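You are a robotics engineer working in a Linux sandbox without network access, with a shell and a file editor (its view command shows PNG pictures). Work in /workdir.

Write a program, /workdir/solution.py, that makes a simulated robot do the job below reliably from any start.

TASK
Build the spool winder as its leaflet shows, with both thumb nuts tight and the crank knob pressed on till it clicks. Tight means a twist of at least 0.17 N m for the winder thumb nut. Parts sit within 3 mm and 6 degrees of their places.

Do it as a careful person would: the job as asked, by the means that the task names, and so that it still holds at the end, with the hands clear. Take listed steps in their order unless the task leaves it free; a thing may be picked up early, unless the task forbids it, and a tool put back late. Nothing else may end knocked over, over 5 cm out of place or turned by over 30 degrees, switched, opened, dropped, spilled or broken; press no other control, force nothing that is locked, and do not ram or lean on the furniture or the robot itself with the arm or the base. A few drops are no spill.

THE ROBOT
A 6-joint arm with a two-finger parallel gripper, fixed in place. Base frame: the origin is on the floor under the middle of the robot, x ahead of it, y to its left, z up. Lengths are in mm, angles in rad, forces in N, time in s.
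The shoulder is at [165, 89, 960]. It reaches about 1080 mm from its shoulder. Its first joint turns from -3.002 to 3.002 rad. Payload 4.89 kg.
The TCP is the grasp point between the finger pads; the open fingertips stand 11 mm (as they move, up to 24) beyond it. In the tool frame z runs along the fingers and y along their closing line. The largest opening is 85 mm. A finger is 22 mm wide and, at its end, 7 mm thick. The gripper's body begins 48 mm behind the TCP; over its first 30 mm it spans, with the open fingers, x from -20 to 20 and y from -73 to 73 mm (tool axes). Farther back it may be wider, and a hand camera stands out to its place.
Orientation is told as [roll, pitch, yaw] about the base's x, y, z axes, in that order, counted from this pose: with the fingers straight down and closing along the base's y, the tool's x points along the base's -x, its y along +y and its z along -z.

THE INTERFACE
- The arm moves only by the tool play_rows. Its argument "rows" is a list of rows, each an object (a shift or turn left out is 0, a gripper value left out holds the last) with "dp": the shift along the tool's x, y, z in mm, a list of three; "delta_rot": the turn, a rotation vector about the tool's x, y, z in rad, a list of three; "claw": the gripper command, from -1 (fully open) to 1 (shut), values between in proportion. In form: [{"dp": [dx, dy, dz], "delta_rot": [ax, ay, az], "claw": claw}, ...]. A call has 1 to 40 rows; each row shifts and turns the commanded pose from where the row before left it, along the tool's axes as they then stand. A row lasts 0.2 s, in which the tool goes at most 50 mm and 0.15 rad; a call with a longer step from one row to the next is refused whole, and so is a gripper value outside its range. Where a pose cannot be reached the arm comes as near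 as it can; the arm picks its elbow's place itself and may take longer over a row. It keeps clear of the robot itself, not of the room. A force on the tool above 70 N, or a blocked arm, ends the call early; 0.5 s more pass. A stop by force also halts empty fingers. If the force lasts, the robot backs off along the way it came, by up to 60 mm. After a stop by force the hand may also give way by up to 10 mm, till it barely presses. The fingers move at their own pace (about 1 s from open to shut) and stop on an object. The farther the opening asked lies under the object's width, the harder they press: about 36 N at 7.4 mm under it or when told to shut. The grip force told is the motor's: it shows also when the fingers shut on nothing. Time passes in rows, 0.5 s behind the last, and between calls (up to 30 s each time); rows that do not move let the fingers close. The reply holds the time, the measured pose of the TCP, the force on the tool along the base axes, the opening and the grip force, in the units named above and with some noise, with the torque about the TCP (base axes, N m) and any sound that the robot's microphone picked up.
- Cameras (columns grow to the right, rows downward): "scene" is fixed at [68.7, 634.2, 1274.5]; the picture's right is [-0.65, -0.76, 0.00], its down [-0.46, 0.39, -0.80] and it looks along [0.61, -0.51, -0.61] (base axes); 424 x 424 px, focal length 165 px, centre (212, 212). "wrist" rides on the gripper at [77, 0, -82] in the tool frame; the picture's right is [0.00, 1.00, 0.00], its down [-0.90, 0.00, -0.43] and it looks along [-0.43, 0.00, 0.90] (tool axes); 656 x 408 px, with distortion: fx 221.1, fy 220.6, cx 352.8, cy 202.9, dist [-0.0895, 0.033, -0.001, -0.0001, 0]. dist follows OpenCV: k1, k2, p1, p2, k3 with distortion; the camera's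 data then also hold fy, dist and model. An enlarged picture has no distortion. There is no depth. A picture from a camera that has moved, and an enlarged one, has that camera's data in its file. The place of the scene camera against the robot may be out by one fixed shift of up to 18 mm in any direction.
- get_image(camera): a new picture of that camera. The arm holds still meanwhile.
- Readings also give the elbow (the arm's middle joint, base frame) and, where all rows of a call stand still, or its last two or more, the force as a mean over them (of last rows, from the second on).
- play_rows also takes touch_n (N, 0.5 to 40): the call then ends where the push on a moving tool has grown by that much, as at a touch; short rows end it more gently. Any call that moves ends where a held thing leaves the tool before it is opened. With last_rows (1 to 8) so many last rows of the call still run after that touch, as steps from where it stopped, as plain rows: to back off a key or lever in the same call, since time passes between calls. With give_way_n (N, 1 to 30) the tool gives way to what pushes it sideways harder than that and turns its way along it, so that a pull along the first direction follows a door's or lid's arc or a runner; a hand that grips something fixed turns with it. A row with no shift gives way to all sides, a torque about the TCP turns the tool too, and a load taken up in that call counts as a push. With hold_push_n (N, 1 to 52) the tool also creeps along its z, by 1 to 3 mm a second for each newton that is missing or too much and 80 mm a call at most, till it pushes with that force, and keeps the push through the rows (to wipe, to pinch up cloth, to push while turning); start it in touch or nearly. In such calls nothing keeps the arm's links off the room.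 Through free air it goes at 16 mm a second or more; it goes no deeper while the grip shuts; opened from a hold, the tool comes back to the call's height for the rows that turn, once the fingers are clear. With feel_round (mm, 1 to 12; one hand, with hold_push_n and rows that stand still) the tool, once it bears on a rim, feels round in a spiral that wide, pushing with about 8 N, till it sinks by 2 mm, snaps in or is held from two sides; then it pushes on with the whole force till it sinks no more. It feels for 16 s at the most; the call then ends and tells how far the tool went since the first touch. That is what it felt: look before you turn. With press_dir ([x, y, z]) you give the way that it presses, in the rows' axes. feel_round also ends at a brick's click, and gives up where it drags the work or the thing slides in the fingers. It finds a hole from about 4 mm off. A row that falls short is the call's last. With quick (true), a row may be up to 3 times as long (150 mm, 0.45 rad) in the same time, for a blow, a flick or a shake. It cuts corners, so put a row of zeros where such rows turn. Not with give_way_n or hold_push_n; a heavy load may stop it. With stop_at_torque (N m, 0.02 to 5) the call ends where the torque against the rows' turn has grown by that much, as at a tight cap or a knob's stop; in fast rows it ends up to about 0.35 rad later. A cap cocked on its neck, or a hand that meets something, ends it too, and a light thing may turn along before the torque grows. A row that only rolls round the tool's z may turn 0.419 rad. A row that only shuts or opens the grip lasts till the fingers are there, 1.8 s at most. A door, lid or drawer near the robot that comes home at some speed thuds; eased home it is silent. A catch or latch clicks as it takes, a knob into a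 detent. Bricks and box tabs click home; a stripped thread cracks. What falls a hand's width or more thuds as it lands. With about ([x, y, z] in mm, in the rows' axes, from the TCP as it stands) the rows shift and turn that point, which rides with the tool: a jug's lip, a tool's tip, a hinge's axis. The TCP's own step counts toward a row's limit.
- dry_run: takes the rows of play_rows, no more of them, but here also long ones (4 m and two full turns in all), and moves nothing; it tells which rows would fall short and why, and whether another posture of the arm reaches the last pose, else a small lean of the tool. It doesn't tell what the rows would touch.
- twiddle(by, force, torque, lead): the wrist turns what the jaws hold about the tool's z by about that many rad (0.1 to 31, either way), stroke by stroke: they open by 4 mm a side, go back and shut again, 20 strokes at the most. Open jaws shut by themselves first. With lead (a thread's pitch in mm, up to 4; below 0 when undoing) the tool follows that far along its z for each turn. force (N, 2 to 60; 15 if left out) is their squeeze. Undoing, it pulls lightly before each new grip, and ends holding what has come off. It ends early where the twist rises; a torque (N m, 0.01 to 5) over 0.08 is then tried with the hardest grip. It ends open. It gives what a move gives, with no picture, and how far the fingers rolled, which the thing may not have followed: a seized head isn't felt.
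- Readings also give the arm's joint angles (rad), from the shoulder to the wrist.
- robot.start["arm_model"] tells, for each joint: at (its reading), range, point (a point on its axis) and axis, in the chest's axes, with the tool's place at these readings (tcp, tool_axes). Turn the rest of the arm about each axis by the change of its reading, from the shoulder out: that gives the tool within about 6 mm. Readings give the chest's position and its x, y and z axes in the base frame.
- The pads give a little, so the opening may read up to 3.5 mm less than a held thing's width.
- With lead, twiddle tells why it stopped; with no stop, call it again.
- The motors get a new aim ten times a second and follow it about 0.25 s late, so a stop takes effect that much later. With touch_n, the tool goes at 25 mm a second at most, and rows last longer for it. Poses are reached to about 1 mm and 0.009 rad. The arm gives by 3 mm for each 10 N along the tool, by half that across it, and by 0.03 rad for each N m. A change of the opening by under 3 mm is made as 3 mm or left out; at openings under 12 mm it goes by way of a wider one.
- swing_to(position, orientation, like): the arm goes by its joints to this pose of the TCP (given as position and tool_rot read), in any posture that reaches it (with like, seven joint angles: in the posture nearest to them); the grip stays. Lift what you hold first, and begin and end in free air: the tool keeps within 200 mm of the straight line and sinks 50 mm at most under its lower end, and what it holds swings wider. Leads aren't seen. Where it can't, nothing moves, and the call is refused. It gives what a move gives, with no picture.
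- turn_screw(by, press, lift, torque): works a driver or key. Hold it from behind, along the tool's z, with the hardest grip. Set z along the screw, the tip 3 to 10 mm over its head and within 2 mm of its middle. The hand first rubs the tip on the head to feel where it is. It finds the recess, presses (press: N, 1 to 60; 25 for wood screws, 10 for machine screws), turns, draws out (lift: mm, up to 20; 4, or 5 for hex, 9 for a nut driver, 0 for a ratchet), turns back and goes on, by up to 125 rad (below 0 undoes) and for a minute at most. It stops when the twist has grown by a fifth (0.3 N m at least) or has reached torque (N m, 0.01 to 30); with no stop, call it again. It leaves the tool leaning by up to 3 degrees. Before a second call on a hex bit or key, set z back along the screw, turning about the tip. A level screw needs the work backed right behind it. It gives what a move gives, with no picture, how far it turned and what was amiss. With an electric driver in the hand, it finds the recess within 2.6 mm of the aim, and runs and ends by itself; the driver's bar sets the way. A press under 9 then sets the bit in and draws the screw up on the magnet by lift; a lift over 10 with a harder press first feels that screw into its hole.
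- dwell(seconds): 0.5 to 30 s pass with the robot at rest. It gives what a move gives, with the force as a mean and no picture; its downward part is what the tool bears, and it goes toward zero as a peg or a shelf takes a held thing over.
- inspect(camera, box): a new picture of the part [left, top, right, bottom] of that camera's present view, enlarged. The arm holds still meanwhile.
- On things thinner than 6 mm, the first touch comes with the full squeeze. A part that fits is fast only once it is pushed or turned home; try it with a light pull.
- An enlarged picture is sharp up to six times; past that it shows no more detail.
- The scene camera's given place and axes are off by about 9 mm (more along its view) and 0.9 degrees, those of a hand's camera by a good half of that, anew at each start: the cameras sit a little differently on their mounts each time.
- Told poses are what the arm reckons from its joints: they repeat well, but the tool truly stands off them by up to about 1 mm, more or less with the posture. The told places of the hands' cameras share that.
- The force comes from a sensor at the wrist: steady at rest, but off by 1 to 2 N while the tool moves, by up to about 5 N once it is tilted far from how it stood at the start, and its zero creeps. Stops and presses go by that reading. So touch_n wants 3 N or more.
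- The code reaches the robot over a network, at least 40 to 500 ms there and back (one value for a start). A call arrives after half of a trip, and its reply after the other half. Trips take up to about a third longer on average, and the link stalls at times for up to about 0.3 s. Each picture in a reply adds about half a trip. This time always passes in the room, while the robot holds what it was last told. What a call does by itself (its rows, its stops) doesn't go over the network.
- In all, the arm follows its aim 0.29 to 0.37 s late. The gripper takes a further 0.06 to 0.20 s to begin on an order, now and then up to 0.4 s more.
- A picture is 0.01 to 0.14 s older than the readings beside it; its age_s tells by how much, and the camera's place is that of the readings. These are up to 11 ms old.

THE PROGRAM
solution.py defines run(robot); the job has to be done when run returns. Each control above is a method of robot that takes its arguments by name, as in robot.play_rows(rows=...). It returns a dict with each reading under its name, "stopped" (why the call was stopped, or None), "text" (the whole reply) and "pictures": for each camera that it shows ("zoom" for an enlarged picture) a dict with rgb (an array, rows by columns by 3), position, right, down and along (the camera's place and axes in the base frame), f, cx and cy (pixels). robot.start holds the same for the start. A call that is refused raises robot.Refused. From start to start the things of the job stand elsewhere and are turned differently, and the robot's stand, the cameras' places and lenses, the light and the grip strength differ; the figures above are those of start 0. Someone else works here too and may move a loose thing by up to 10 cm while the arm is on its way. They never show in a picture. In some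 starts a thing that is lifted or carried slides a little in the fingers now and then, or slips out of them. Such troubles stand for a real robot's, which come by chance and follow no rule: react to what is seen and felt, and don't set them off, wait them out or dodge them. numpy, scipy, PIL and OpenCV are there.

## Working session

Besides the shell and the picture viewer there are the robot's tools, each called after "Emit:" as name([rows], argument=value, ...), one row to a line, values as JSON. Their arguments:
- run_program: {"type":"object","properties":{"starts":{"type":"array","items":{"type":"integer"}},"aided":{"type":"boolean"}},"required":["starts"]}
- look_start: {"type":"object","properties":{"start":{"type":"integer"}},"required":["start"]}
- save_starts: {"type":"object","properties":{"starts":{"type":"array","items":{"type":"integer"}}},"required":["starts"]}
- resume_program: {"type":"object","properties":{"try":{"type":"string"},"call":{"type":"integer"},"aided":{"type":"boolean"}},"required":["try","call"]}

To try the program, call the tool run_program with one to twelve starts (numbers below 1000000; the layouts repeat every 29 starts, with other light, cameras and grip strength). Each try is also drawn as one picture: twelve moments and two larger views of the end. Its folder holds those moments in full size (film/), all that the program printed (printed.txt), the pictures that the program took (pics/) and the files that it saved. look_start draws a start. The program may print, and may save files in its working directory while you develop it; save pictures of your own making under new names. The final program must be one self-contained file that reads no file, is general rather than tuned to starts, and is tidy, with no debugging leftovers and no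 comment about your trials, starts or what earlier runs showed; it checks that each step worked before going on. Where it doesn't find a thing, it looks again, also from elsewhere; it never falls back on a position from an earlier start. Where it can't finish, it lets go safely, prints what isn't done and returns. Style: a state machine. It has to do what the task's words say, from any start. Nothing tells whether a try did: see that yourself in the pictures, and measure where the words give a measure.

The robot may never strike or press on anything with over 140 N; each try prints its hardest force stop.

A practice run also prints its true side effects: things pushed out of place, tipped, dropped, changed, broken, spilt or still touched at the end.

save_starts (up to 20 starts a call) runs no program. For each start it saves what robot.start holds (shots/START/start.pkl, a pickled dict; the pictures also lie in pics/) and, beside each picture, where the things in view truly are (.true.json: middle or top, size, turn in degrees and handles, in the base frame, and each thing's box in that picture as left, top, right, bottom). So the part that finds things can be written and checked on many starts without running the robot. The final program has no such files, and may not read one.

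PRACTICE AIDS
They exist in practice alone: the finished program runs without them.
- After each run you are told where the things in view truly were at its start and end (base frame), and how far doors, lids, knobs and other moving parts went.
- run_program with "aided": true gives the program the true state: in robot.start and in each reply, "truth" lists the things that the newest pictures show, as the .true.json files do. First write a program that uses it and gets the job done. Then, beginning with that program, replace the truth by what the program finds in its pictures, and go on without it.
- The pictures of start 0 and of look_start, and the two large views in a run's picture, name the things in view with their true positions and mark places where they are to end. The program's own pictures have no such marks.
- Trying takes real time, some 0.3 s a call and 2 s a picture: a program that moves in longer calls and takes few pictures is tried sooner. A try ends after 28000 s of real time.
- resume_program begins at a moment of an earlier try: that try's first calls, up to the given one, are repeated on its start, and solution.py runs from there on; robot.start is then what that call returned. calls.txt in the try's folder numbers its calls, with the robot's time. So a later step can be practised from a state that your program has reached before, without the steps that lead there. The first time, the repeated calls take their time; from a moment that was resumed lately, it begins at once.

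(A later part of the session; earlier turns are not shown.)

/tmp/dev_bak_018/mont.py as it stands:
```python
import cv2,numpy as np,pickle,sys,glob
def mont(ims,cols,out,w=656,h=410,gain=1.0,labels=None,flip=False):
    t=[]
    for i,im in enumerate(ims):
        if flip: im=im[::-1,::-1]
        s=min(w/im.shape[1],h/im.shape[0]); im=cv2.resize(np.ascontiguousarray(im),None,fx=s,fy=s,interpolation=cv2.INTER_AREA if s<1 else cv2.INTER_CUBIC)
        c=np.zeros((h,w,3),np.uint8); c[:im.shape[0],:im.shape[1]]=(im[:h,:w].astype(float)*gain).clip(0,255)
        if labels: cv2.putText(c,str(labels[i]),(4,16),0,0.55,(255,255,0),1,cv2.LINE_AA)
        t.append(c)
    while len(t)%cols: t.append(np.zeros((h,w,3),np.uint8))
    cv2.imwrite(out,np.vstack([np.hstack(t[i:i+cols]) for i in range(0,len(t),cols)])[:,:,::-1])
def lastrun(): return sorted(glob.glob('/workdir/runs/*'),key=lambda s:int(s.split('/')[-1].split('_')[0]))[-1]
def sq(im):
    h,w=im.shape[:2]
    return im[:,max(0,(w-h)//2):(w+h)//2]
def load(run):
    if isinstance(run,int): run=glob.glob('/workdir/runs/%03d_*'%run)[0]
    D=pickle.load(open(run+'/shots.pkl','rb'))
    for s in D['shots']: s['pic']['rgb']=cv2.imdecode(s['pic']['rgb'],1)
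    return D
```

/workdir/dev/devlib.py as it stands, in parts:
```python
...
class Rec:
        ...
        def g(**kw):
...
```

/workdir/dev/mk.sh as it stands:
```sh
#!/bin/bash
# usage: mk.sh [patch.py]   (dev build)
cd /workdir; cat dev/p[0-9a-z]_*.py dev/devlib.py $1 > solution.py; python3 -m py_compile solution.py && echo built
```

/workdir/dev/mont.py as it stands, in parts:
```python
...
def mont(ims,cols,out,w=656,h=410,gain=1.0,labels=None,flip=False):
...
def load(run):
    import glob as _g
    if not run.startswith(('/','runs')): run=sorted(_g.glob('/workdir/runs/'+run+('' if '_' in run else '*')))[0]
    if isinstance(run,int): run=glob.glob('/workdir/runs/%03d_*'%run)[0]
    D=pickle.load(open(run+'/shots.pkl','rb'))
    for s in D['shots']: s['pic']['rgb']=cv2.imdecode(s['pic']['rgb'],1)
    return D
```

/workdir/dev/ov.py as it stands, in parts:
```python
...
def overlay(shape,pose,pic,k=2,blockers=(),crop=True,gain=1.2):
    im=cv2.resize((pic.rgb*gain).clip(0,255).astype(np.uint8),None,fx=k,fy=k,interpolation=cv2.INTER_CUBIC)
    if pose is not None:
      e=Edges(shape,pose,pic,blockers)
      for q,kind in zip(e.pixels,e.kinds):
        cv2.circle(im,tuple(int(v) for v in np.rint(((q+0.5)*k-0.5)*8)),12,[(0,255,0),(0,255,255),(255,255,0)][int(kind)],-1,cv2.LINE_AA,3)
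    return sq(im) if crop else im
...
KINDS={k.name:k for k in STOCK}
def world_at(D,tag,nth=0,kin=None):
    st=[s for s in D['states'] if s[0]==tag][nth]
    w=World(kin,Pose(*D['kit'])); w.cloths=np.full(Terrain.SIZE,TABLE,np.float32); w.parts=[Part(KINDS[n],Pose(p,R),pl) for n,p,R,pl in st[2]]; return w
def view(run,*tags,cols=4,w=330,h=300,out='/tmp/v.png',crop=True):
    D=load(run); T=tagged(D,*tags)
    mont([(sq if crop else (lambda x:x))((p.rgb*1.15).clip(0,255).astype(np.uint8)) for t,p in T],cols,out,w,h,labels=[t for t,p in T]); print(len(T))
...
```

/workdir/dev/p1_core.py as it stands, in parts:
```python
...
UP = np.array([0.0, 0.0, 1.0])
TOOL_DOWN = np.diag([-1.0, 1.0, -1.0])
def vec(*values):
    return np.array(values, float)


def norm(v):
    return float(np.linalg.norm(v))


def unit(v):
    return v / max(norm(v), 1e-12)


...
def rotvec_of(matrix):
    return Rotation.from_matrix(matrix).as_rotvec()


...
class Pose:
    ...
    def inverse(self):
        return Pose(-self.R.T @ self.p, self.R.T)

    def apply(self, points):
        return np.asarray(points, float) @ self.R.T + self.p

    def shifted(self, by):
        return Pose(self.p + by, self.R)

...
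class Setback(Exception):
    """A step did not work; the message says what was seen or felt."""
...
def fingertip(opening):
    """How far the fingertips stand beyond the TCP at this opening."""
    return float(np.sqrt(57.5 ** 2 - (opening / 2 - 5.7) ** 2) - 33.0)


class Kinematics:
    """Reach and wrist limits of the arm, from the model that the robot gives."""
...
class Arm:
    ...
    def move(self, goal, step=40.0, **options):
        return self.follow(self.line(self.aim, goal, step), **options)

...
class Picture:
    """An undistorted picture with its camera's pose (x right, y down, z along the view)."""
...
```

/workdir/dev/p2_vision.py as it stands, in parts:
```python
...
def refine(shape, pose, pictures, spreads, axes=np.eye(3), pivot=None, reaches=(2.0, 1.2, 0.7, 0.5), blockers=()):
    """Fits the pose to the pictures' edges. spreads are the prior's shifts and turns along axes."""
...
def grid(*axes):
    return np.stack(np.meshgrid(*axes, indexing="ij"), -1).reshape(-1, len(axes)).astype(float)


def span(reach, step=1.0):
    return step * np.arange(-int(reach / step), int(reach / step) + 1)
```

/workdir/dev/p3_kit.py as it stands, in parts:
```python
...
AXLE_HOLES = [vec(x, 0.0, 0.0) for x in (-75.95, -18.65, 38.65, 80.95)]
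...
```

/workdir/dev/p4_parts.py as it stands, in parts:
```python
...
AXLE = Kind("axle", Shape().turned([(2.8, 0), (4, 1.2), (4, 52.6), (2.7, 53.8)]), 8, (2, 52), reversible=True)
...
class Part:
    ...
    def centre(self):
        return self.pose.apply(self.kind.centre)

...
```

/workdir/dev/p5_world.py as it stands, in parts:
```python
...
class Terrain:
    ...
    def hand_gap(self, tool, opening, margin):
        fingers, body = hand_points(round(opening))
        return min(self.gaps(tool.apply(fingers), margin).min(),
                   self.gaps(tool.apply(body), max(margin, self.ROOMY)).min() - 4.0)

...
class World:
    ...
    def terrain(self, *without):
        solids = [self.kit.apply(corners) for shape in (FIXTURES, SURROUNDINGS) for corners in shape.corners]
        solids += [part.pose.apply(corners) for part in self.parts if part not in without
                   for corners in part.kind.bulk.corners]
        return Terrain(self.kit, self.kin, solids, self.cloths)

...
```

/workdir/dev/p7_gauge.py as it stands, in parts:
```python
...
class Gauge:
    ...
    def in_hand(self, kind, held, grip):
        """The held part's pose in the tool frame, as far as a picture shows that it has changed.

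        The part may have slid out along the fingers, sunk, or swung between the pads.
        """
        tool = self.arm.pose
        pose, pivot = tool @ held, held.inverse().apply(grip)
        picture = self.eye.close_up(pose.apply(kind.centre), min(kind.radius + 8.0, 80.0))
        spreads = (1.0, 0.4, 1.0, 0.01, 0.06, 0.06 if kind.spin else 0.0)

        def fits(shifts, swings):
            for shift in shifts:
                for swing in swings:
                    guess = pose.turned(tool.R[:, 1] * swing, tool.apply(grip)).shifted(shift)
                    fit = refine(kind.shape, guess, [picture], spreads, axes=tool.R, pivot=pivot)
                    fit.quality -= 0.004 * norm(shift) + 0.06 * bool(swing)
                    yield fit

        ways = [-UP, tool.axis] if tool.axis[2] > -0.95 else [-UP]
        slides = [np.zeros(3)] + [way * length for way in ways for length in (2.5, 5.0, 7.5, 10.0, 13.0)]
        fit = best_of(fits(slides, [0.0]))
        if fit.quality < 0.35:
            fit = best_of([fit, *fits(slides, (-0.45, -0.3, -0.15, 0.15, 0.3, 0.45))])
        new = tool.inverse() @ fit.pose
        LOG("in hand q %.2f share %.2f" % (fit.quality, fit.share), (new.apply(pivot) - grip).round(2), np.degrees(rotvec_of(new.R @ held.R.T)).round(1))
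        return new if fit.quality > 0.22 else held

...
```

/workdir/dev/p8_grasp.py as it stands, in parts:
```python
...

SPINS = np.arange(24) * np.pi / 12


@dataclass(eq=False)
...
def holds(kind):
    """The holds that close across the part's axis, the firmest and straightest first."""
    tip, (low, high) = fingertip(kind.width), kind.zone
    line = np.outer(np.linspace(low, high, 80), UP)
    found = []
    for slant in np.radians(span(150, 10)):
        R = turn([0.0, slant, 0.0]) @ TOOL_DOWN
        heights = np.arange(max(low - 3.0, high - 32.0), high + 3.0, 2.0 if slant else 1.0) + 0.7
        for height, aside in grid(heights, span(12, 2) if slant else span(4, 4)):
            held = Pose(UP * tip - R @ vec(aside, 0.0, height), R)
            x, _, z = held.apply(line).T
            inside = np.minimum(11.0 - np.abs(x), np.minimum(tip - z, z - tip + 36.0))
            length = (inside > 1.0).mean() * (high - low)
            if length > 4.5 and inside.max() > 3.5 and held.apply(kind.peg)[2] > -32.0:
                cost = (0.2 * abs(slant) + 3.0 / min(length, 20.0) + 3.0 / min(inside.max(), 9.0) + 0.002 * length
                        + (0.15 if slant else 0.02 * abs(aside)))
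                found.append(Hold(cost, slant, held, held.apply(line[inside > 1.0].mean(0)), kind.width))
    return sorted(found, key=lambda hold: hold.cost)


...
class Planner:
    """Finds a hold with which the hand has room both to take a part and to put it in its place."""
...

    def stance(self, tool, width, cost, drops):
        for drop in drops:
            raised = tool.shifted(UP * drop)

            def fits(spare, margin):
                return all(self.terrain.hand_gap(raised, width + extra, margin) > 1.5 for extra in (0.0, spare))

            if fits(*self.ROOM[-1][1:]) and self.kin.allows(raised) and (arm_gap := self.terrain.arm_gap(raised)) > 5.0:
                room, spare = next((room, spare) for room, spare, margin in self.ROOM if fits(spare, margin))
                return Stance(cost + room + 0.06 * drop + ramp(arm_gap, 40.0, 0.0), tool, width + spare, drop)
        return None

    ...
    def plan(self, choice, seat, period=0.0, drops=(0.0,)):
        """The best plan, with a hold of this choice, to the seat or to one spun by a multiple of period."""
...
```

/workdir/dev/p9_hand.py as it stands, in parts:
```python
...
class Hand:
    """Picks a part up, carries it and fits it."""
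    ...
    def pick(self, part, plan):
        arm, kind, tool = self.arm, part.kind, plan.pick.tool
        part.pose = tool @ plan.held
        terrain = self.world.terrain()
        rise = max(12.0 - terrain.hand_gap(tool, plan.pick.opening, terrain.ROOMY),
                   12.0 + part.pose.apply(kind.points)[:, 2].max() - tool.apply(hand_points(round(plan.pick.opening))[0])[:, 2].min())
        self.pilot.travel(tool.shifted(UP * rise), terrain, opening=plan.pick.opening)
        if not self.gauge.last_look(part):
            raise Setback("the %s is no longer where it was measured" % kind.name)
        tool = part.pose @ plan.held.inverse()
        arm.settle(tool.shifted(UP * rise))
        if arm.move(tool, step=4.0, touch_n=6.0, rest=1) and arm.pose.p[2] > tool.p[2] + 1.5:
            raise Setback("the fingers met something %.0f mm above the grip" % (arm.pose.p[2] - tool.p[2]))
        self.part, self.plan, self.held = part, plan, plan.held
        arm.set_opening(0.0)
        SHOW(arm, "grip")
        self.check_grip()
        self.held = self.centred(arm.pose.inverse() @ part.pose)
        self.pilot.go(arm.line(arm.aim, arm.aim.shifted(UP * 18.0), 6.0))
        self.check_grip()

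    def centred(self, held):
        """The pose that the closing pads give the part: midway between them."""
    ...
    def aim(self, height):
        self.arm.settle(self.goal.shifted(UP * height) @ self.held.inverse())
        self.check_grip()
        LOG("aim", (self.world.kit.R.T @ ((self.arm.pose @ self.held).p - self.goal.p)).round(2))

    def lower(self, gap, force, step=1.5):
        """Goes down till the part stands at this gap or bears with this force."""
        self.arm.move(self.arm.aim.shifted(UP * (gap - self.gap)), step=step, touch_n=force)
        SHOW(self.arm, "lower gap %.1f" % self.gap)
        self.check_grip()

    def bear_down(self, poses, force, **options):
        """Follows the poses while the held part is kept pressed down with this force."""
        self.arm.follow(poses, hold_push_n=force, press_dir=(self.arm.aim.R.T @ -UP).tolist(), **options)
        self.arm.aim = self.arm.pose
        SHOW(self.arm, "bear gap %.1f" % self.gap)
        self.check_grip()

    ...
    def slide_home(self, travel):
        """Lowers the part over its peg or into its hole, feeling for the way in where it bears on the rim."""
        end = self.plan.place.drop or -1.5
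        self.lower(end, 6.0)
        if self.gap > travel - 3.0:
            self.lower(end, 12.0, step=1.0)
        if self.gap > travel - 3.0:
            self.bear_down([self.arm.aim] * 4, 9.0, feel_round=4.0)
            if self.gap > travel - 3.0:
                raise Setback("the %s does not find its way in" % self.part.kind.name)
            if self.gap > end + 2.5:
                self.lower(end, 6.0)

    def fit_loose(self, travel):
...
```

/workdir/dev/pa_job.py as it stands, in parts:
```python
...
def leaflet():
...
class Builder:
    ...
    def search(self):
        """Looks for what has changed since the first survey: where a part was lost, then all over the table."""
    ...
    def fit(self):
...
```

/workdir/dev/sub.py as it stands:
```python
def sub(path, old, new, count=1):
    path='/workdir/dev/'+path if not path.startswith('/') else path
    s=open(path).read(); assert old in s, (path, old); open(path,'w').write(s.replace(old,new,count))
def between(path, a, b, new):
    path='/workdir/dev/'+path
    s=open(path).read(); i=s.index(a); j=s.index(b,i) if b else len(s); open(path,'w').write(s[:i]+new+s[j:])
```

```bash
cd /workdir; cat > dev/inhand_data.py <<'E'
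exec(open('/workdir/dev/ov.py').read())
import re,pickle
def tool_of(c):
    v=lambda k:np.array(eval(re.search(k+r': (.*)',c[5]).group(1)))
    return Pose(v('position'),Rotation.from_euler('xyz',v('tool_rot')).as_matrix()@TOOL_DOWN)
op=lambda c:float(re.search(r'opening: ([\d.]+)',c[5]).group(1))
out=[]
for run in sorted(glob.glob('/workdir/runs/02[24]_*')):
    run=run.split('/')[-1]; D=load(run); S=D['states']; calls={c[0]:c for c in D['calls']}; m=Pose(*D['m'])
    steps=leaflet()
    for i,(tag,n,parts) in enumerate(S):
        if not tag.endswith(':FIT') or i+2>=len(S): continue
        kind=steps[int(tag.split(':')[0])].kind
        if not S[i+1][0].endswith('CHECK') or not S[i+2][0].endswith('NEXT_STEP'): continue
        n1=S[i+1][1]; grip=tool_of(calls[n-1])
        j=min((k for k,p in enumerate(parts) if p[0]==kind.name and not p[3]),key=lambda k:norm(parts[k][1]-grip.p))
        held=grip.inverse()@Pose(*parts[j][1:3]); tip=fingertip(kind.width)
        line=np.outer(np.linspace(*kind.zone,80),UP); x,_,z=held.apply(line).T
        inside=np.minimum(11-np.abs(x),np.minimum(tip-z,z-tip+36)); g=held.apply(line[inside>min(1.0,inside.max()-.1)].mean(0))*vec(1,0,1)
        class H: pass
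        h=H(); h.plan=H(); h.plan.hold=H(); h.plan.hold.slant=0; h.plan.hold.grip=g; h.part=H(); h.part.kind=kind
        held=Hand.centred(h,held)
        shot=[s for s in D['shots'] if n<s['call']<=n1][0]
        rel=tool_of(calls[n1-2]); true=Pose(*S[i+2][2][j][1:3]); belief=Pose(*S[i+1][2][j][1:3])
        out.append(dict(run=run,tag=tag,kind=kind.name,held=(held.p,held.R),grip=g,shot=dict(pic=shot['pic'],op=shot['op']),m=D['m'],gains=D['gains'],rel=(rel.p,rel.R),true=true.p,belief=belief.p))
pickle.dump(out,open('/workdir/tmp/inhand.pkl','wb')); print(len(out))
E
OMP_NUM_THREADS=1 python3 dev/inhand_data.py; cat > /tmp/b.py <<'E'
exec(open('/workdir/dev/ov.py').read())
import pickle,collections
X=pickle.load(open('/workdir/tmp/inhand.pkl','rb')); R=collections.defaultdict(list)
for e in X:
    rel=Pose(*e['rel']); held=Pose(*e['held']); y=unit(rel.R[:,1]*vec(1,1,0)); x=np.cross(UP,y)
    d0=e['true']-(rel@held).p; d1=e['true']-e['belief']
    R[e['kind']].append([d0@x,d0@y,d0[2],d1@x,d1@y])
    if abs(d0@x)>1.6 or abs(d1@x)>1.6 or abs(d0[2])>2: print(e['run'],e['tag'],e['kind'],'lean',round(np.degrees(np.pi-rel.tilt)),np.round(R[e['kind']][-1],1))
for k,v in R.items(): v=np.array(v); print('%-13s'%k,len(v),'prior x,y mean',v[:,:2].mean(0).round(2),'rms',np.sqrt((v[:,:2]**2).mean(0)).round(2),' inhand mean',v[:,3:].mean(0).round(2),'rms',np.sqrt((v[:,3:]**2).mean(0)).round(2))
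E
python3 /tmp/b.py
```

```text
280
022_start1 19:FIT guide roller lean 2 [-1.8 -0.1 -0.1 -0.9 -0.2]
022_start2 3:FIT axle lean 0 [ 0.9  1.  -3.6  0.9  0.3]
022_start3 15:FIT crank lean 2 [-2.4  1.4  0.5 -0.7  0.5]
022_start3 17:FIT guide post lean 41 [ 2.4 -0.2 -0.2  2.  -0.2]
022_start4 10:FIT pillar lean 61 [ 0.3  0.8 -2.4  0.3  0.8]
022_start4 17:FIT guide post lean 60 [ 0.3  1.7 -2.5  0.6  0. ]
024_start11 3:FIT axle lean 1 [-0.3 -0.9 -3.  -0.1 -0.5]
024_start11 5:FIT spacer lean 1 [-1.6 -0.4  0.2 -0.4  0.1]
024_start12 16:FIT spool hub lean 1 [-0.5 -1.3 -0.2 -1.8 -0.9]
024_start13 16:FIT spool hub lean 0 [-1.1 -1.2 -0.4 -1.9 -0.5]
024_start14 17:FIT guide post lean 1 [1.9 0.1 0.1 1.4 0. ]
024_start15 2:FIT axle lean 0 [ 1.4 -1.   2.5  1.5 -0.2]
024_start18 4:FIT spacer lean 61 [  0.9   1.3 -12.4   0.9   0.7]
024_start18 6:FIT crank gear lean 1 [-1.4 -1.4 -6.4 -0.3 -1.3]
024_start5 4:FIT spacer lean 10 [-1.8 -0.8 -0.1 -1.  -0.6]
024_start7 6:FIT crank gear lean 0 [ -0.1   0.4 -18.7  -0.1   0.4]
024_start7 9:FIT spindle gear lean 1 [ 0.2 -0.4 -2.5 -0.3 -0.1]
024_start7 19:FIT guide roller lean 1 [-1.7  0.1 -0.3 -0.5 -0.2]
024_start8 4:FIT spacer lean 1 [1.9 0.7 0.2 1.5 0.3]
axle          68 prior x,y mean [ 0.09 -0.45] rms [0.48 0.76]  inhand mean [ 0.23 -0.12] rms [0.47 0.29]
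spacer        34 prior x,y mean [-0.5 -0.4] rms [0.88 0.72]  inhand mean [ 0.12 -0.25] rms [0.49 0.45]
crank gear    17 prior x,y mean [-0.28 -0.33] rms [0.55 0.82]  inhand mean [-0.33 -0.09] rms [0.41 0.41]
double gear   17 prior x,y mean [-0.32 -0.33] rms [0.61 0.77]  inhand mean [-0.16 -0.01] rms [0.54 0.26]
idler gear    16 prior x,y mean [-0.57 -0.62] rms [0.75 0.81]  inhand mean [-0.2  -0.26] rms [0.43 0.33]
spindle gear  17 prior x,y mean [-0.46 -0.41] rms [0.53 0.86]  inhand mean [-0.45 -0.09] rms [0.63 0.49]
pillar        33 prior x,y mean [-0.25 -0.22] rms [0.56 0.73]  inhand mean [-0.02 -0.04] rms [0.37 0.32]
bridge        16 prior x,y mean [-0.2  -0.46] rms [0.41 0.89]  inhand mean [-0.43  0.  ] rms [0.49 0.42]
crank         16 prior x,y mean [-0.37 -0.02] rms [0.92 0.99]  inhand mean [-0.07 -0.05] rms [0.41 0.44]
spool hub     16 prior x,y mean [-0.08 -0.25] rms [0.43 0.71]  inhand mean [-0.65  0.01] rms [0.88 0.55]
guide post    16 prior x,y mean [ 0.58 -0.09] rms [1.05 0.66]  inhand mean [ 0.6  -0.16] rms [0.92 0.43]
guide roller  14 prior x,y mean [-0.44 -0.32] rms [0.84 0.74]  inhand mean [ 0.32 -0.1 ] rms [0.73 0.29]
```

```bash
cd /workdir; cat > /tmp/b.py <<'E'
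exec(open('/workdir/dev/ov.py').read())
import pickle,re
from multiprocessing import Pool
X=pickle.load(open('/workdir/tmp/inhand.pkl','rb'))
# the failed idler tries of 024_start8 (true place: 2.76 mm back from the belief)
src=open('/workdir/dev/inhand_data.py').read(); exec(src[src.index('def tool_of'):src.index('out=[]')])
D=load('024_start8'); calls={c[0]:c for c in D['calls']}
tag,n,parts=[s for s in D['states'] if s[0]=='8:FIT'][3]; i=[s[1] for s in D['states']].index(n); S=D['states']; i=[k for k,s in enumerate(S) if s[0]=='8:FIT'][3]
grip=tool_of(calls[n-1]); j=[k for k,p in enumerate(parts) if p[0]=='idler gear'][0]; held=grip.inverse()@Pose(*parts[j][1:3]); held=held.shifted(vec(0,-held.p[1],0))
shot=[s for s in D['shots'] if s['call']>n][0]; rel=tool_of(calls[S[i+1][1]-2])
X.append(dict(run='024_start8',tag='bad',kind='idler gear',held=(held.p,held.R),grip=held.apply(UP*16.),shot=dict(pic=shot['pic'],op=shot['op']),m=D['m'],gains=D['gains'],rel=(rel.p,rel.R),true=S[i+2][2][j][1]))
def work(e):
    kind=KINDS[e['kind']]; pic=dict(e['shot']['pic'])
    if pic['rgb'].ndim<3: pic['rgb']=cv2.imdecode(pic['rgb'],1)
    pic=Picture(pic,Pose(*e['m']),e['gains'],e['shot']['op']); tool=pic.tool; held=Pose(*e['held']); rel=Pose(*e['rel'])
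    pose,pivot=tool@held,held.inverse().apply(e['grip']); y=unit(rel.R[:,1]*vec(1,1,0)); x=np.cross(UP,y); out={}
    for sx in (1.0,0.5):
      rows=[]
      for s in np.arange(-7.5,10.1,2.5):
        guess=pose.shifted(-UP*s)
        f=refine(kind.shape,guess,[pic],(sx,0.4,1.0,0.01,0.06,0.06 if kind.spin else 0.0),axes=tool.R,pivot=pivot)
        new=tool.inverse()@f.pose; d=e['true']-(rel@new).p; mv=f.pose.apply(pivot)-guess.apply(pivot)
        rows.append([s,f.quality,norm((mv-tool.R[:,1]*(mv@tool.R[:,1]))[:2]),mv[2],d@x,d@y,d[2],np.degrees(rotvec_of(new.R@held.R.T))[1]])
      out[sx]=np.array(rows)
    return e['run'],e['tag'],e['kind'],out
with Pool(2) as p: R=p.map(work,X)
pickle.dump(R,open('/workdir/tmp/inhand_fits.pkl','wb'))
np.set_printoptions(suppress=True,precision=2); print(R[-1][3])
E
time OMP_NUM_THREADS=1 python3 /tmp/b.py
```

```text
{1.0: array([[-7.5 ,  0.15,  0.14,  0.08,  1.59,  0.33, -7.64,  0.69],
       [-5.  ,  0.17,  0.28, -0.2 ,  1.16,  0.29, -4.87,  0.28],
       [-2.5 ,  0.41,  0.32, -1.15,  0.63,  0.2 , -1.44,  1.52],
       [ 0.  ,  0.56,  0.24,  0.42,  1.15,  0.5 , -0.48, -0.19],
       [ 2.5 ,  0.52,  0.44,  1.78,  1.52,  0.58,  0.67,  0.72],
       [ 5.  ,  0.19,  0.36, -0.36,  0.44,  0.38,  5.27,  1.03],
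       [ 7.5 ,  0.25,  0.25,  0.38,  1.64,  0.41,  7.06, -3.16],
       [10.  ,  0.24,  0.21, -0.02,  0.57,  0.45,  9.93,  1.92]]), 0.5: array([[-7.5 ,  0.15,  0.06,  0.15,  1.52,  0.31, -7.7 ,  0.65],
       [-5.  ,  0.18,  0.08, -0.31,  1.4 ,  0.26, -4.75,  0.13],
       [-2.5 ,  0.42,  0.16, -1.41,  0.77,  0.25, -1.18,  1.55],
       [ 0.  ,  0.55,  0.15,  0.28,  1.24,  0.52, -0.34, -0.22],
       [ 2.5 ,  0.52,  0.26,  2.02,  1.32,  0.58,  0.42,  0.86],
       [ 5.  ,  0.19,  0.15, -0.39,  0.79,  0.37,  5.31,  0.54],
       [ 7.5 ,  0.25,  0.09,  0.32,  1.68,  0.42,  7.13, -2.74],
       [10.  ,  0.24,  0.13,  0.11,  0.47,  0.43,  9.79,  2.  ]])}
real	0m19.348s
user	0m36.356s
sys	0m0.508s
```

```bash
cd /workdir; cat > /tmp/b.py <<'E'
import pickle,numpy as np
R=pickle.load(open('/workdir/tmp/inhand_fits.pkl','rb'))
R=[r for r in R if abs(r[3][1.0][3,6])<2.6]
print(len(R))
for sx in (1.0,0.5):
  for c,b,e in ((0,0,0),(0.03,0,0),(0.06,0,0),(0.03,0.03,0),(0.03,0.03,0.005),(0.06,0.03,0.005),(0.0,0.05,0.01)):
    line='sx %.1f c %.2f b %.2f e %.3f '%(sx,c,b,e)
    for i0 in (3,2,1,0):
        err=[]
        for r in R:
            A=r[3][sx][i0:i0+5]; s=A[:,0]-A[0,0]
            k=np.argmax(A[:,1]-0.004*s-c*(s>0)-b*A[:,2]**2-e*A[:,7]**2); err.append(A[k,4:7])
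        err=np.array(err); h=np.hypot(err[:,0],err[:,1])
        line+='| rms %.2f n>1.5 %2d max %.1f z>2 %2d'%(np.sqrt((h**2).mean()),(h>1.5).sum(),h.max(),(abs(err[:,2])>2).sum())
    print(line)
E
python3 /tmp/b.py
```

```text
276
sx 1.0 c 0.00 b 0.00 e 0.000 | rms 1.12 n>1.5 35 max 2.8 z>2  3| rms 1.11 n>1.5 36 max 2.8 z>2  5| rms 1.11 n>1.5 36 max 2.8 z>2  5| rms 1.11 n>1.5 36 max 2.8 z>2  5
sx 1.0 c 0.03 b 0.00 e 0.000 | rms 1.12 n>1.5 35 max 2.8 z>2  2| rms 1.11 n>1.5 35 max 2.8 z>2  6| rms 1.12 n>1.5 36 max 2.8 z>2  6| rms 1.11 n>1.5 36 max 2.8 z>2  5
sx 1.0 c 0.06 b 0.00 e 0.000 | rms 1.12 n>1.5 35 max 2.8 z>2  2| rms 1.12 n>1.5 36 max 2.8 z>2  9| rms 1.12 n>1.5 36 max 2.8 z>2  6| rms 1.11 n>1.5 36 max 2.8 z>2  5
sx 1.0 c 0.03 b 0.03 e 0.000 | rms 1.12 n>1.5 35 max 2.8 z>2  2| rms 1.11 n>1.5 33 max 2.8 z>2  6| rms 1.11 n>1.5 36 max 2.8 z>2  6| rms 1.11 n>1.5 36 max 2.8 z>2  6
sx 1.0 c 0.03 b 0.03 e 0.005 | rms 1.12 n>1.5 35 max 2.8 z>2  2| rms 1.12 n>1.5 35 max 2.8 z>2  7| rms 1.11 n>1.5 38 max 2.8 z>2  5| rms 1.11 n>1.5 38 max 2.8 z>2  5
sx 1.0 c 0.06 b 0.03 e 0.005 | rms 1.12 n>1.5 35 max 2.8 z>2  2| rms 1.11 n>1.5 34 max 2.8 z>2  8| rms 1.12 n>1.5 38 max 2.8 z>2  6| rms 1.11 n>1.5 38 max 2.8 z>2  5
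sx 1.0 c 0.00 b 0.05 e 0.010 | rms 1.12 n>1.5 35 max 2.8 z>2  3| rms 1.12 n>1.5 35 max 2.8 z>2  4| rms 1.12 n>1.5 35 max 2.8 z>2  4| rms 1.12 n>1.5 35 max 2.8 z>2  4
sx 0.5 c 0.00 b 0.00 e 0.000 | rms 1.09 n>1.5 30 max 2.7 z>2  3| rms 1.09 n>1.5 32 max 2.7 z>2  4| rms 1.09 n>1.5 32 max 2.7 z>2  4| rms 1.09 n>1.5 32 max 2.7 z>2  4
sx 0.5 c 0.03 b 0.00 e 0.000 | rms 1.09 n>1.5 30 max 2.7 z>2  3| rms 1.10 n>1.5 33 max 2.7 z>2  6| rms 1.09 n>1.5 32 max 2.7 z>2  4| rms 1.09 n>1.5 32 max 2.7 z>2  4
sx 0.5 c 0.06 b 0.00 e 0.000 | rms 1.09 n>1.5 30 max 2.7 z>2  3| rms 1.11 n>1.5 35 max 2.7 z>2  7| rms 1.09 n>1.5 32 max 2.7 z>2  4| rms 1.09 n>1.5 32 max 2.7 z>2  4
sx 0.5 c 0.03 b 0.03 e 0.000 | rms 1.09 n>1.5 30 max 2.7 z>2  3| rms 1.10 n>1.5 33 max 2.7 z>2  5| rms 1.10 n>1.5 33 max 2.7 z>2  5| rms 1.10 n>1.5 33 max 2.7 z>2  5
sx 0.5 c 0.03 b 0.03 e 0.005 | rms 1.09 n>1.5 30 max 2.7 z>2  3| rms 1.11 n>1.5 34 max 2.7 z>2  5| rms 1.10 n>1.5 33 max 2.7 z>2  4| rms 1.10 n>1.5 33 max 2.7 z>2  4
sx 0.5 c 0.06 b 0.03 e 0.005 | rms 1.09 n>1.5 30 max 2.7 z>2  3| rms 1.10 n>1.5 35 max 2.7 z>2  7| rms 1.10 n>1.5 33 max 2.7 z>2  4| rms 1.09 n>1.5 33 max 2.7 z>2  4
sx 0.5 c 0.00 b 0.05 e 0.010 | rms 1.09 n>1.5 30 max 2.7 z>2  4| rms 1.09 n>1.5 32 max 2.7 z>2  4| rms 1.10 n>1.5 32 max 2.7 z>2  4| rms 1.10 n>1.5 32 max 2.7 z>2  4
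```

```bash
cd /workdir; sed -n '/^class Picture/,$p' dev/p1_core.py; grep -n "CAMERA_IN_TOOL" dev/p*.py | head; cat > /tmp/b.py <<'E'
exec(open('/workdir/dev/ov.py').read())
import re
src=open('/workdir/dev/inhand_data.py').read(); exec(src[src.index('def tool_of'):src.index('out=[]')])
for run in ('024_start8','024_start9','024_start5'):
    D=load(run); calls={c[0]:c for c in D['calls']}
    for s in [s for s in D['shots'] if s['tag'].endswith('FIT')][:2]:
        p=Picture(s['pic'],Pose(*D['m']),D['gains'],s['op']); d=tool_of(calls[s['call']-1]).inverse()@p.tool
        print(run,d.p.round(2),np.degrees(rotvec_of(d.R)).round(2), np.round(D['m'][0],1))
E
python3 /tmp/b.py
```

```text
class Picture:
    """An undistorted picture with its camera's pose (x right, y down, z along the view)."""

    def __init__(self, data, mount_error, gains, opening):
        self.rgb = np.asarray(data["rgb"], np.float32) * np.asarray(gains, np.float32)
        self.smooth = cv2.GaussianBlur(self.rgb, (0, 0), 0.9)
        self.f, self.centre = float(data["f"]), vec(data["cx"], data["cy"])
        axes = np.column_stack([data["right"], data["down"], data["along"]])
        self.told = Pose(np.array(data["position"], float), Rotation.from_matrix(axes).as_matrix())
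        self.camera = self.told @ mount_error
        self.size = np.array(self.rgb.shape[1::-1])
        self.tool = self.told @ CAMERA_IN_TOOL.inverse()
        self.blockers = [(finger_shape(opening), self.tool)]

    def project(self, points):
        q = (np.asarray(points, float) - self.camera.p) @ self.camera.R
        return self.centre + self.f * q[..., :2] / np.maximum(q[..., 2:], 1.0) - 0.5

    def rays(self, pixels):
        xy = (np.asarray(pixels, float) + 0.5 - self.centre) / self.f
        return np.concatenate([xy, np.ones_like(xy[..., :1])], -1) @ self.camera.R.T

    def on_level(self, pixels, z):
        rays = self.rays(pixels)
        return self.camera.p + rays * (z - self.camera.p[2]) / np.minimum(rays[..., 2:], -1e-6)

    def scale_at(self, point):
        """Pixels per mm at this point."""
        return self.f / max((point - self.camera.p) @ self.camera.axis, 1.0)

    def contains(self, pixels, margin=2):
        return np.all((pixels > margin) & (pixels < self.size - 1 - margin), axis=-1)

    def around(self, point, radius):
        """The part of the picture that shows the ball of this radius."""
        middle, half = self.project(point), 1.15 * radius * self.scale_at(point)
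        low = np.clip(middle - half, 0, self.size - 8).astype(int)
        high = np.clip(middle + half, low + 8, self.size).astype(int)
        part = copy(self)
        part.smooth, part.centre, part.size = self.smooth[low[1]:high[1], low[0]:high[0]], self.centre - low, high - low
        return part

    def covered(self, solids, margin=0.0):
        """The mask of the pixels that these convex solids, given by their corners, cover."""
        mask = np.zeros(self.size[::-1], np.uint8)
        for corners in solids:
            if ((corners - self.camera.p) @ self.camera.axis).min() > 10.0:
                outline = cv2.convexHull(np.rint(self.project(corners)).astype(np.int32))
                cv2.fillConvexPoly(mask, outline, 1)
                cv2.polylines(mask, [outline], True, 1, 1 + int(2 * margin * self.scale_at(corners.mean(0))))
        return mask > 0


class Eye:
    """The wrist camera."""

    def __init__(self, robot, arm):
        self.robot, self.arm = robot, arm
        self.lens = robot.start["pictures"]["wrist"]
        self.size = np.array(self.lens["rgb"].shape[1::-1])
        self.mount_error = Pose(np.zeros(3), np.eye(3))
        self.gains = np.ones(3)

    def raw_pixels(self, points, tool):
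        camera = tool @ CAMERA_IN_TOOL @ self.mount_error
        q = (np.asarray(points, float) - camera.p) @ camera.R
        xy = np.clip(q[:, :2] / np.maximum(q[:, 2:], 1.0), -1.8, 1.8)
        r2 = (xy ** 2).sum(1, keepdims=True)
        k1, k2 = self.lens["dist"][:2]
        return vec(self.lens["cx"], self.lens["cy"]) + self.lens["f"] * xy * (1 + k1 * r2 + k2 * r2 ** 2)

    def take(self, box):
        reply = self.robot.inspect(camera="wrist", box=[float(b) for b in box])
        return Picture(reply["pictures"]["zoom"], self.mount_error, self.gains, self.arm.opening)

    def frame(self, points):
        """An enlarged picture that holds these points."""
        pixels = np.clip(self.raw_pixels(points, self.arm.pose), 0, self.size)
        middle = (pixels.min(0) + pixels.max(0)) / 2
        half = np.maximum((pixels.max(0) - pixels.min(0)) / 2, self.size / 12)
        middle = np.clip(middle, half, self.size - half)
        return self.take(np.r_[middle - half, middle + half])

    def close_up(self, point, radius):
        """An enlarged picture of the ball of this radius."""
        across = frame_along(unit(point - self.arm.pose.apply(CAMERA_IN_TOOL.p)))
        ring = [across @ heading(a) for a in np.arange(12) * np.pi / 6]
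        return self.frame(point + radius * np.array(ring))

    @staticmethod
    def viewpoint(point, yaw, slant, distance, lean):
        """The tool pose whose camera sees the point from this slant off the vertical."""
        R = tool_rotation(yaw, lean)
        sight = heading(yaw) * np.sin(slant) - UP * np.cos(slant)
        return Pose(point - sight * distance - R @ CAMERA_IN_TOOL.p, R)
dev/p1_core.py:118:CAMERA_IN_TOOL = Pose(vec(77.0, 0.0, -82.0),
dev/p1_core.py:293:        self.tool = self.told @ CAMERA_IN_TOOL.inverse()
dev/p1_core.py:346:        camera = tool @ CAMERA_IN_TOOL @ self.mount_error
dev/p1_core.py:367:        across = frame_along(unit(point - self.arm.pose.apply(CAMERA_IN_TOOL.p)))
dev/p1_core.py:376:        return Pose(point - sight * distance - R @ CAMERA_IN_TOOL.p, R)
dev/p5_world.py:192:                    camera = tool.apply(CAMERA_IN_TOOL.p)
024_start8 [0.17 1.14 0.01] [-0.02 -0.03 -0.07] [ 3.8 -1.5 -1. ]
024_start8 [ 0.4   1.13 -0.07] [0.03 0.02 0.  ] [ 3.8 -1.5 -1. ]
024_start9 [-0.57 -0.13  0.31] [-0.01  0.08 -0.07] [-0.3 -3.4 -1.1]
024_start9 [-0.67 -0.03  0.21] [ 0.05  0.08 -0.03] [-0.3 -3.4 -1.1]
024_start5 [ 0.42 -0.89  0.26] [-0.06 -0.01  0.03] [ 3.2  1.4 -7.5]
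024_start5 [ 0.49 -0.66  0.15] [-0.03 -0.02  0.02] [ 3.2  1.4 -7.5]
```

```bash
cd /workdir; sed -i "s/out.append(dict(run=run,/tl=tool_of(calls[shot['call']-1]); out.append(dict(tool=(tl.p,tl.R),run=run,/" dev/inhand_data.py; OMP_NUM_THREADS=1 python3 dev/inhand_data.py; cat > dev/inhand_fit.py <<'E'
exec(open('/workdir/dev/ov.py').read())
import pickle,re
from multiprocessing import Pool
X=pickle.load(open('/workdir/tmp/inhand.pkl','rb'))
src=open('/workdir/dev/inhand_data.py').read(); exec(src[src.index('def tool_of'):src.index('out=[]')])
D=load('024_start8'); calls={c[0]:c for c in D['calls']}
S=D['states']; i=[k for k,s in enumerate(S) if s[0]=='8:FIT'][3]; tag,n,parts=S[i]
grip=tool_of(calls[n-1]); j=[k for k,p in enumerate(parts) if p[0]=='idler gear'][0]; held=grip.inverse()@Pose(*parts[j][1:3]); held=held.shifted(vec(0,-held.p[1],0))
shot=[s for s in D['shots'] if s['call']>n][0]; rel=tool_of(calls[S[i+1][1]-2]); tl=tool_of(calls[shot['call']-1])
X.append(dict(tool=(tl.p,tl.R),run='024_start8',tag='bad',kind='idler gear',held=(held.p,held.R),grip=held.apply(UP*16.),shot=dict(pic=shot['pic'],op=shot['op']),m=D['m'],gains=D['gains'],rel=(rel.p,rel.R),true=S[i+2][2][j][1]))
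def work(e):
    kind=KINDS[e['kind']]; pic=dict(e['shot']['pic'])
    if pic['rgb'].ndim<3: pic['rgb']=cv2.imdecode(pic['rgb'],1)
    pic=Picture(pic,Pose(*e['m']),e['gains'],e['shot']['op']); tool=Pose(*e['tool']); held=Pose(*e['held']); rel=Pose(*e['rel'])
    pose,pivot=tool@held,held.inverse().apply(e['grip']); y=unit(rel.R[:,1]*vec(1,1,0)); x=np.cross(UP,y); out={}
    for key in ((1.0,.06),(0.5,.06),(1.0,.02),(0.5,.02),(0.3,.02)):
      rows=[]
      for s in np.arange(-7.5,10.1,2.5):
        guess=pose.shifted(-UP*s)
        f=refine(kind.shape,guess,[pic],(key[0],0.4,1.0,0.01,key[1],0.06 if kind.spin else 0.0),axes=tool.R,pivot=pivot)
        new=tool.inverse()@f.pose; d=e['true']-(rel@new).p; mv=f.pose.apply(pivot)-guess.apply(pivot)
        rows.append([s,f.quality,norm((mv-tool.R[:,1]*(mv@tool.R[:,1]))[:2]),mv[2],d@x,d@y,d[2],np.degrees(rotvec_of(new.R@held.R.T))[1]])
      out[key]=np.array(rows)
    return e['run'],e['tag'],e['kind'],out
with Pool(2) as p: R=p.map(work,X)
np.set_printoptions(suppress=True,precision=2); print(R[-1][3][(1.0,.06)][2:6])
R=[r for r in R if abs(r[3][(1.0,.06)][3,6])<2.6]
for key in R[0][3]:
  for c,b,e in ((0,0,0),(0.03,0.03,0),(0.0,0.05,0.01)):
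    line='%s c %.2f b %.2f e %.3f '%(key,c,b,e)
    for i0 in (3,2,1):
        err=[]
        for r in R:
            A=r[3][key][i0:i0+5]; s=A[:,0]-A[0,0]
            k=np.argmax(A[:,1]-0.004*s-c*(s>0)-b*A[:,2]**2-e*A[:,7]**2); err.append(A[k,4:7])
        err=np.array(err); h=np.hypot(err[:,0],err[:,1])
        line+='| rms %.2f n>1.3 %2d max %.1f bad %.1f'%(np.sqrt((h**2).mean()),(h>1.3).sum(),h.max(),h[-1])
    print(line)
E
OMP_NUM_THREADS=1 python3 dev/inhand_fit.py
```

```text
280
[[-2.5   0.32  1.17 -0.7   0.26  0.11 -1.9  -0.13]
 [ 0.    0.47  0.26 -0.98  1.19  0.04  0.92  1.24]
 [ 2.5   0.59  1.04  0.29  2.81  0.09  2.22 -1.96]
 [ 5.    0.22  0.28  0.22  1.69  0.23  4.75 -1.06]]
(1.0, 0.06) c 0.00 b 0.00 e 0.000 | rms 0.72 n>1.3 16 max 2.8 bad 2.8| rms 0.74 n>1.3 19 max 2.8 bad 2.8| rms 0.74 n>1.3 19 max 2.8 bad 2.8
(1.0, 0.06) c 0.03 b 0.03 e 0.000 | rms 0.72 n>1.3 16 max 2.8 bad 2.8| rms 0.85 n>1.3 27 max 2.8 bad 2.8| rms 0.76 n>1.3 21 max 2.8 bad 2.8
(1.0, 0.06) c 0.00 b 0.05 e 0.010 | rms 0.72 n>1.3 16 max 2.8 bad 2.8| rms 0.76 n>1.3 21 max 2.8 bad 2.8| rms 0.76 n>1.3 21 max 2.8 bad 2.8
(0.5, 0.06) c 0.00 b 0.00 e 0.000 | rms 0.75 n>1.3 20 max 2.3 bad 2.1| rms 0.76 n>1.3 20 max 2.3 bad 2.1| rms 0.76 n>1.3 20 max 2.3 bad 2.1
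(0.5, 0.06) c 0.03 b 0.03 e 0.000 | rms 0.74 n>1.3 20 max 2.1 bad 2.1| rms 0.83 n>1.3 30 max 2.6 bad 2.1| rms 0.77 n>1.3 20 max 2.3 bad 2.1
(0.5, 0.06) c 0.00 b 0.05 e 0.010 | rms 0.74 n>1.3 20 max 2.3 bad 2.1| rms 0.77 n>1.3 21 max 2.3 bad 2.1| rms 0.77 n>1.3 21 max 2.3 bad 2.1
(1.0, 0.02) c 0.00 b 0.00 e 0.000 | rms 0.72 n>1.3 17 max 2.5 bad 2.5| rms 0.72 n>1.3 16 max 2.5 bad 2.5| rms 0.72 n>1.3 16 max 2.5 bad 2.5
(1.0, 0.02) c 0.03 b 0.03 e 0.000 | rms 0.71 n>1.3 17 max 2.1 bad 1.7| rms 0.78 n>1.3 24 max 2.5 bad 2.5| rms 0.75 n>1.3 19 max 2.5 bad 2.5
(1.0, 0.02) c 0.00 b 0.05 e 0.010 | rms 0.71 n>1.3 17 max 2.1 bad 1.7| rms 0.75 n>1.3 21 max 2.3 bad 1.7| rms 0.75 n>1.3 21 max 2.3 bad 1.7
(0.5, 0.02) c 0.00 b 0.00 e 0.000 | rms 0.73 n>1.3 19 max 2.3 bad 1.6| rms 0.74 n>1.3 18 max 2.3 bad 1.6| rms 0.74 n>1.3 18 max 2.3 bad 1.6
(0.5, 0.02) c 0.03 b 0.03 e 0.000 | rms 0.73 n>1.3 19 max 2.1 bad 1.6| rms 0.78 n>1.3 25 max 2.3 bad 1.6| rms 0.75 n>1.3 19 max 2.3 bad 1.6
(0.5, 0.02) c 0.00 b 0.05 e 0.010 | rms 0.73 n>1.3 19 max 2.3 bad 1.6| rms 0.75 n>1.3 20 max 2.3 bad 1.6| rms 0.75 n>1.3 20 max 2.3 bad 1.6
(0.3, 0.02) c 0.00 b 0.00 e 0.000 | rms 0.76 n>1.3 24 max 2.1 bad 1.5| rms 0.77 n>1.3 24 max 2.4 bad 1.5| rms 0.77 n>1.3 24 max 2.4 bad 1.5
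(0.3, 0.02) c 0.03 b 0.03 e 0.000 | rms 0.76 n>1.3 25 max 2.1 bad 1.5| rms 0.79 n>1.3 27 max 2.4 bad 1.5| rms 0.77 n>1.3 25 max 2.4 bad 1.5
(0.3, 0.02) c 0.00 b 0.05 e 0.010 | rms 0.76 n>1.3 25 max 2.1 bad 1.5| rms 0.77 n>1.3 25 max 2.4 bad 1.5| rms 0.77 n>1.3 25 max 2.4 bad 1.5
```

```bash
cd /workdir; cat > /tmp/b.py <<'E'
s=open('/workdir/dev/inhand_fit.py').read(); exec(s[:s.index('def work')])
ims=[]
for e in [X[-1]]+[e for e in X if e['kind']=='idler gear'][3:4]+[e for e in X if e['kind']=='spool hub' and e['run']=='024_start13']:
    kind=KINDS[e['kind']]; pic=dict(e['shot']['pic'])
    if pic['rgb'].ndim<3: pic['rgb']=cv2.imdecode(pic['rgb'],1)
    pic=Picture(pic,Pose(*e['m']),e['gains'],e['shot']['op']); tool=Pose(*e['tool']); held=Pose(*e['held']); rel=Pose(*e['rel'])
    true=Pose(rel.inverse().apply(e['true']),held.R)
    ims.append(overlay(kind.shape,tool@true,pic,k=1,gain=1.1))
mont(ims,3,'/tmp/v.png',440,412)
E
python3 /tmp/b.py && echo ok
```

```text
ok
```

View /tmp/v.png

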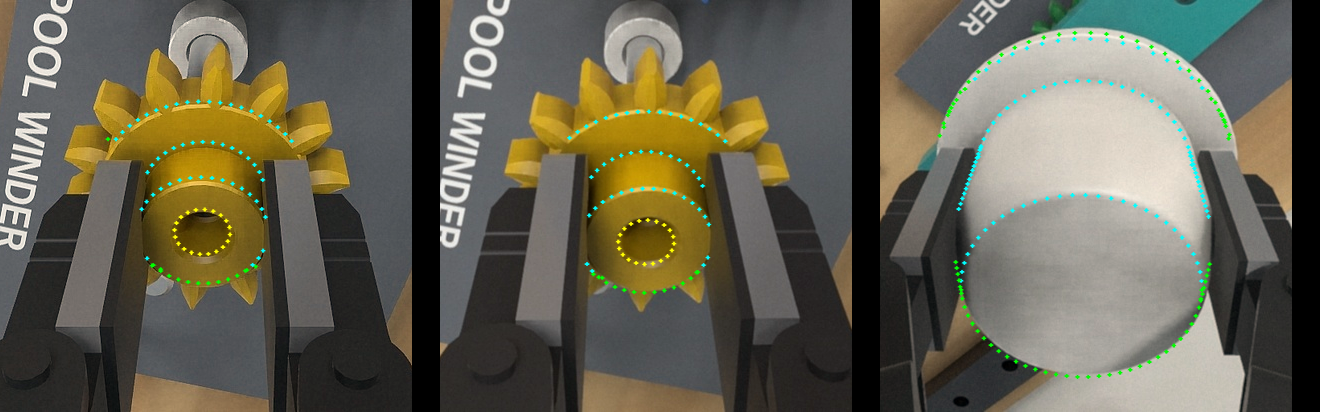

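```bash
cd /workdir; cat > /tmp/e.py <<'E'
import sys; sys.path.insert(0,'/workdir/dev')
from sub import *
sub('p7_gauge.py','spreads = (1.0, 0.4, 1.0, 0.01, 0.06, 0.06 if kind.spin else 0.0)','spreads = (1.0, 0.4, 1.0, 0.01, 0.025, 0.06 if kind.spin else 0.0)')
sub('p7_gauge.py','''                    fit.quality -= 0.004 * norm(shift) + 0.06 * bool(swing)
''','''                    astray = (fit.pose.apply(pivot) - guess.apply(pivot)) @ unit(np.cross(tool.R[:, 1], UP))
                    fit.quality -= 0.004 * norm(shift) + 0.06 * bool(swing) + min(0.04 * astray ** 2, 0.08)
''')
sub('p7_gauge.py','fits(slides, (-0.45, -0.3, -0.15, 0.15, 0.3, 0.45))','fits(slides, (-0.45, -0.3, -0.18, -0.08, 0.08, 0.18, 0.3, 0.45))')
sub('p9_hand.py','''        if self.gap > travel - 3.0:
            self.bear_down([self.arm.aim] * 4, 9.0, feel_round=4.0)
            if self.gap > travel - 3.0:
                raise Setback("the %s does not find its way in" % self.part.kind.name)
            if self.gap > end + 2.5:
                self.lower(end, 6.0)
''','''        if self.gap > travel - 3.0:
            for reach in (4.0, 7.0):
                if self.gap > travel - 3.0:
                    self.bear_down([self.arm.aim] * 4, 9.0, feel_round=reach)
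            if self.gap > travel - 3.0:
                raise Setback("the %s does not find its way in" % self.part.kind.name)
            if self.gap > end + 2.5:
                self.lower(end, 6.0)
''')
sub('p8_grasp.py','line = np.outer(np.linspace(low, high, 80), UP)','line = np.outer(np.linspace(low, high, 160), UP)')
sub('p8_grasp.py','''        for height, aside in grid(heights, span(12, 2) if slant else span(4, 4)):
''','''        asides = span(12, 2) if slant else span(4, 4)
        if kind.width < THIN:
            corner = 11.0 * abs(np.cos(slant)) - kind.width / 2 + vec(0.8, 1.3)
            asides = np.r_[asides, corner, -corner]
        for height, aside in grid(heights, asides):
''')
sub('p8_grasp.py','if length > 4.5 and inside.max() > 3.5 and','if length > min(4.5, 0.3 * kind.width) and inside.max() > min(3.5, 0.22 * kind.width) and')
sub('p8_grasp.py','''SPINS = np.arange(24) * np.pi / 12
''','''SPINS = np.arange(24) * np.pi / 12
THIN = 10.0    # a lying part thinner than this is taken with the fingertips on the ground
''')
sub('p8_grasp.py','''width + extra, margin) > 1.5 for extra''','''width + extra, margin) > least for extra''')
sub('p8_grasp.py','''    def stance(self, tool, width, cost, drops):
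''','''    def stance(self, tool, width, cost, drops):
        least = 0.4 if width < THIN else 1.5
''')
sub('p9_hand.py','''        self.part, self.plan, self.held = part, plan, plan.held
''','''        if kind.width < THIN and part.pose.tilt > 1.0:
            arm.move(tool.shifted(UP * -2.0), step=0.5, touch_n=3.0)
        self.part, self.plan, self.held = part, plan, plan.held
''')
E
python3 /tmp/e.py && dev/mk.sh; cat > /tmp/b.py <<'E'
exec(open('/workdir/dev/ov.py').read())
D=load('024_start10'); kin=Kinematics(D['snaps'][0]['start'])
print(len(holds(AXLE)))
for nth in (0,1,2,3):
    w=world_at(D,'0:PLAN',nth,kin); ax=max((p for p in w.parts if p.kind is AXLE),key=lambda p:(p.pose.tilt,-p.centre[0]))
    t=time.time(); pl=Planner(w,ax); seat=Pose(w.kit.apply(AXLE_HOLES[0]-UP*11.6),w.kit.R); g=pl.plan(holds(AXLE),seat)
    print(w.kit.inverse().apply(ax.centre).round(1),g and (round(g.cost,2),np.degrees(g.hold.slant),g.hold.grip.round(1),pl.terrain.hand_gap(g.pick.tool,8,0)),round(time.time()-t,1))
E
python3 /tmp/b.py; cat > dev/stress.py <<'E'

def PATCH(b):
    """dev: drops parts on purpose while they are carried"""
    arm, hand = b.arm, b.hand
    rng = np.random.default_rng(int(abs(arm.pose.p.sum()) * 10) + SEED)
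    done, carry, follow = set(), hand.carry, arm.follow
    def bad_carry(height):
        k = b.steps.index(b.step)
        if k in done or k not in DROP_STEPS or rng.random() > DROP_P:
            done.add(k); return carry(height)
        done.add(k); frac = rng.uniform(0.05, 0.95)
        def bad_follow(poses, opening=None, rest=0, **o):
            poses = list(poses)
            if norm((poses[-1].p - arm.aim.p)[:2]) < 30.0:
                return follow(poses, opening, rest, **o)
            n = int(frac * len(poses)); arm.follow = follow
            if n > 2: follow(poses[:n - 2])
            follow(poses[max(n - 2, 0):n + 2], opening=min(arm.opening + 14.0, 85.0))
            follow([arm.aim] * 3, opening=0.0)
            print('DROP', k, hand.part.kind.name, b.world.kit.inverse().apply(arm.pose.p).round(0))
            return 'dropped'
        arm.follow = bad_follow
        try: carry(height)
        finally: arm.follow = follow
    hand.carry = bad_carry
    if globals().get('FAST_NUTS'):
        b.hand.tighten = lambda tool: 0.3
    give_up = b.leave
    def leave():
        if b.step is not None and b.step.part is None: print('GAVE UP at', b.steps.index(b.step), b.step.kind.name)
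        return give_up()
    b.leave = leave
E
(cat dev/stress.py; echo "SEED=1; DROP_STEPS=range(20); DROP_P=0.45; FAST_NUTS=True") > /tmp/p.py; dev/mk.sh /tmp/p.py
```

```text
built
6101
[207.1 105.2  10.4] (np.float64(0.53), np.float64(0.0), array([ 0. ,  0. , 12.7]), np.float64(15.154485985475617)) 0.1
[185.7 131.7 -11.9] None 2.2
[-179.9    5.2  -12.9] (np.float64(3.6), np.float64(-40.0), array([ 9.1,  0. , 22.5]), np.float64(0.44051412950739177)) 5.4
[-181.9    5.5  -12.5] (np.float64(3.21), np.float64(-59.99999999999999), array([ 7.8,  0. , 22.6]), np.float64(0.42127161018891)) 4.9
built
```

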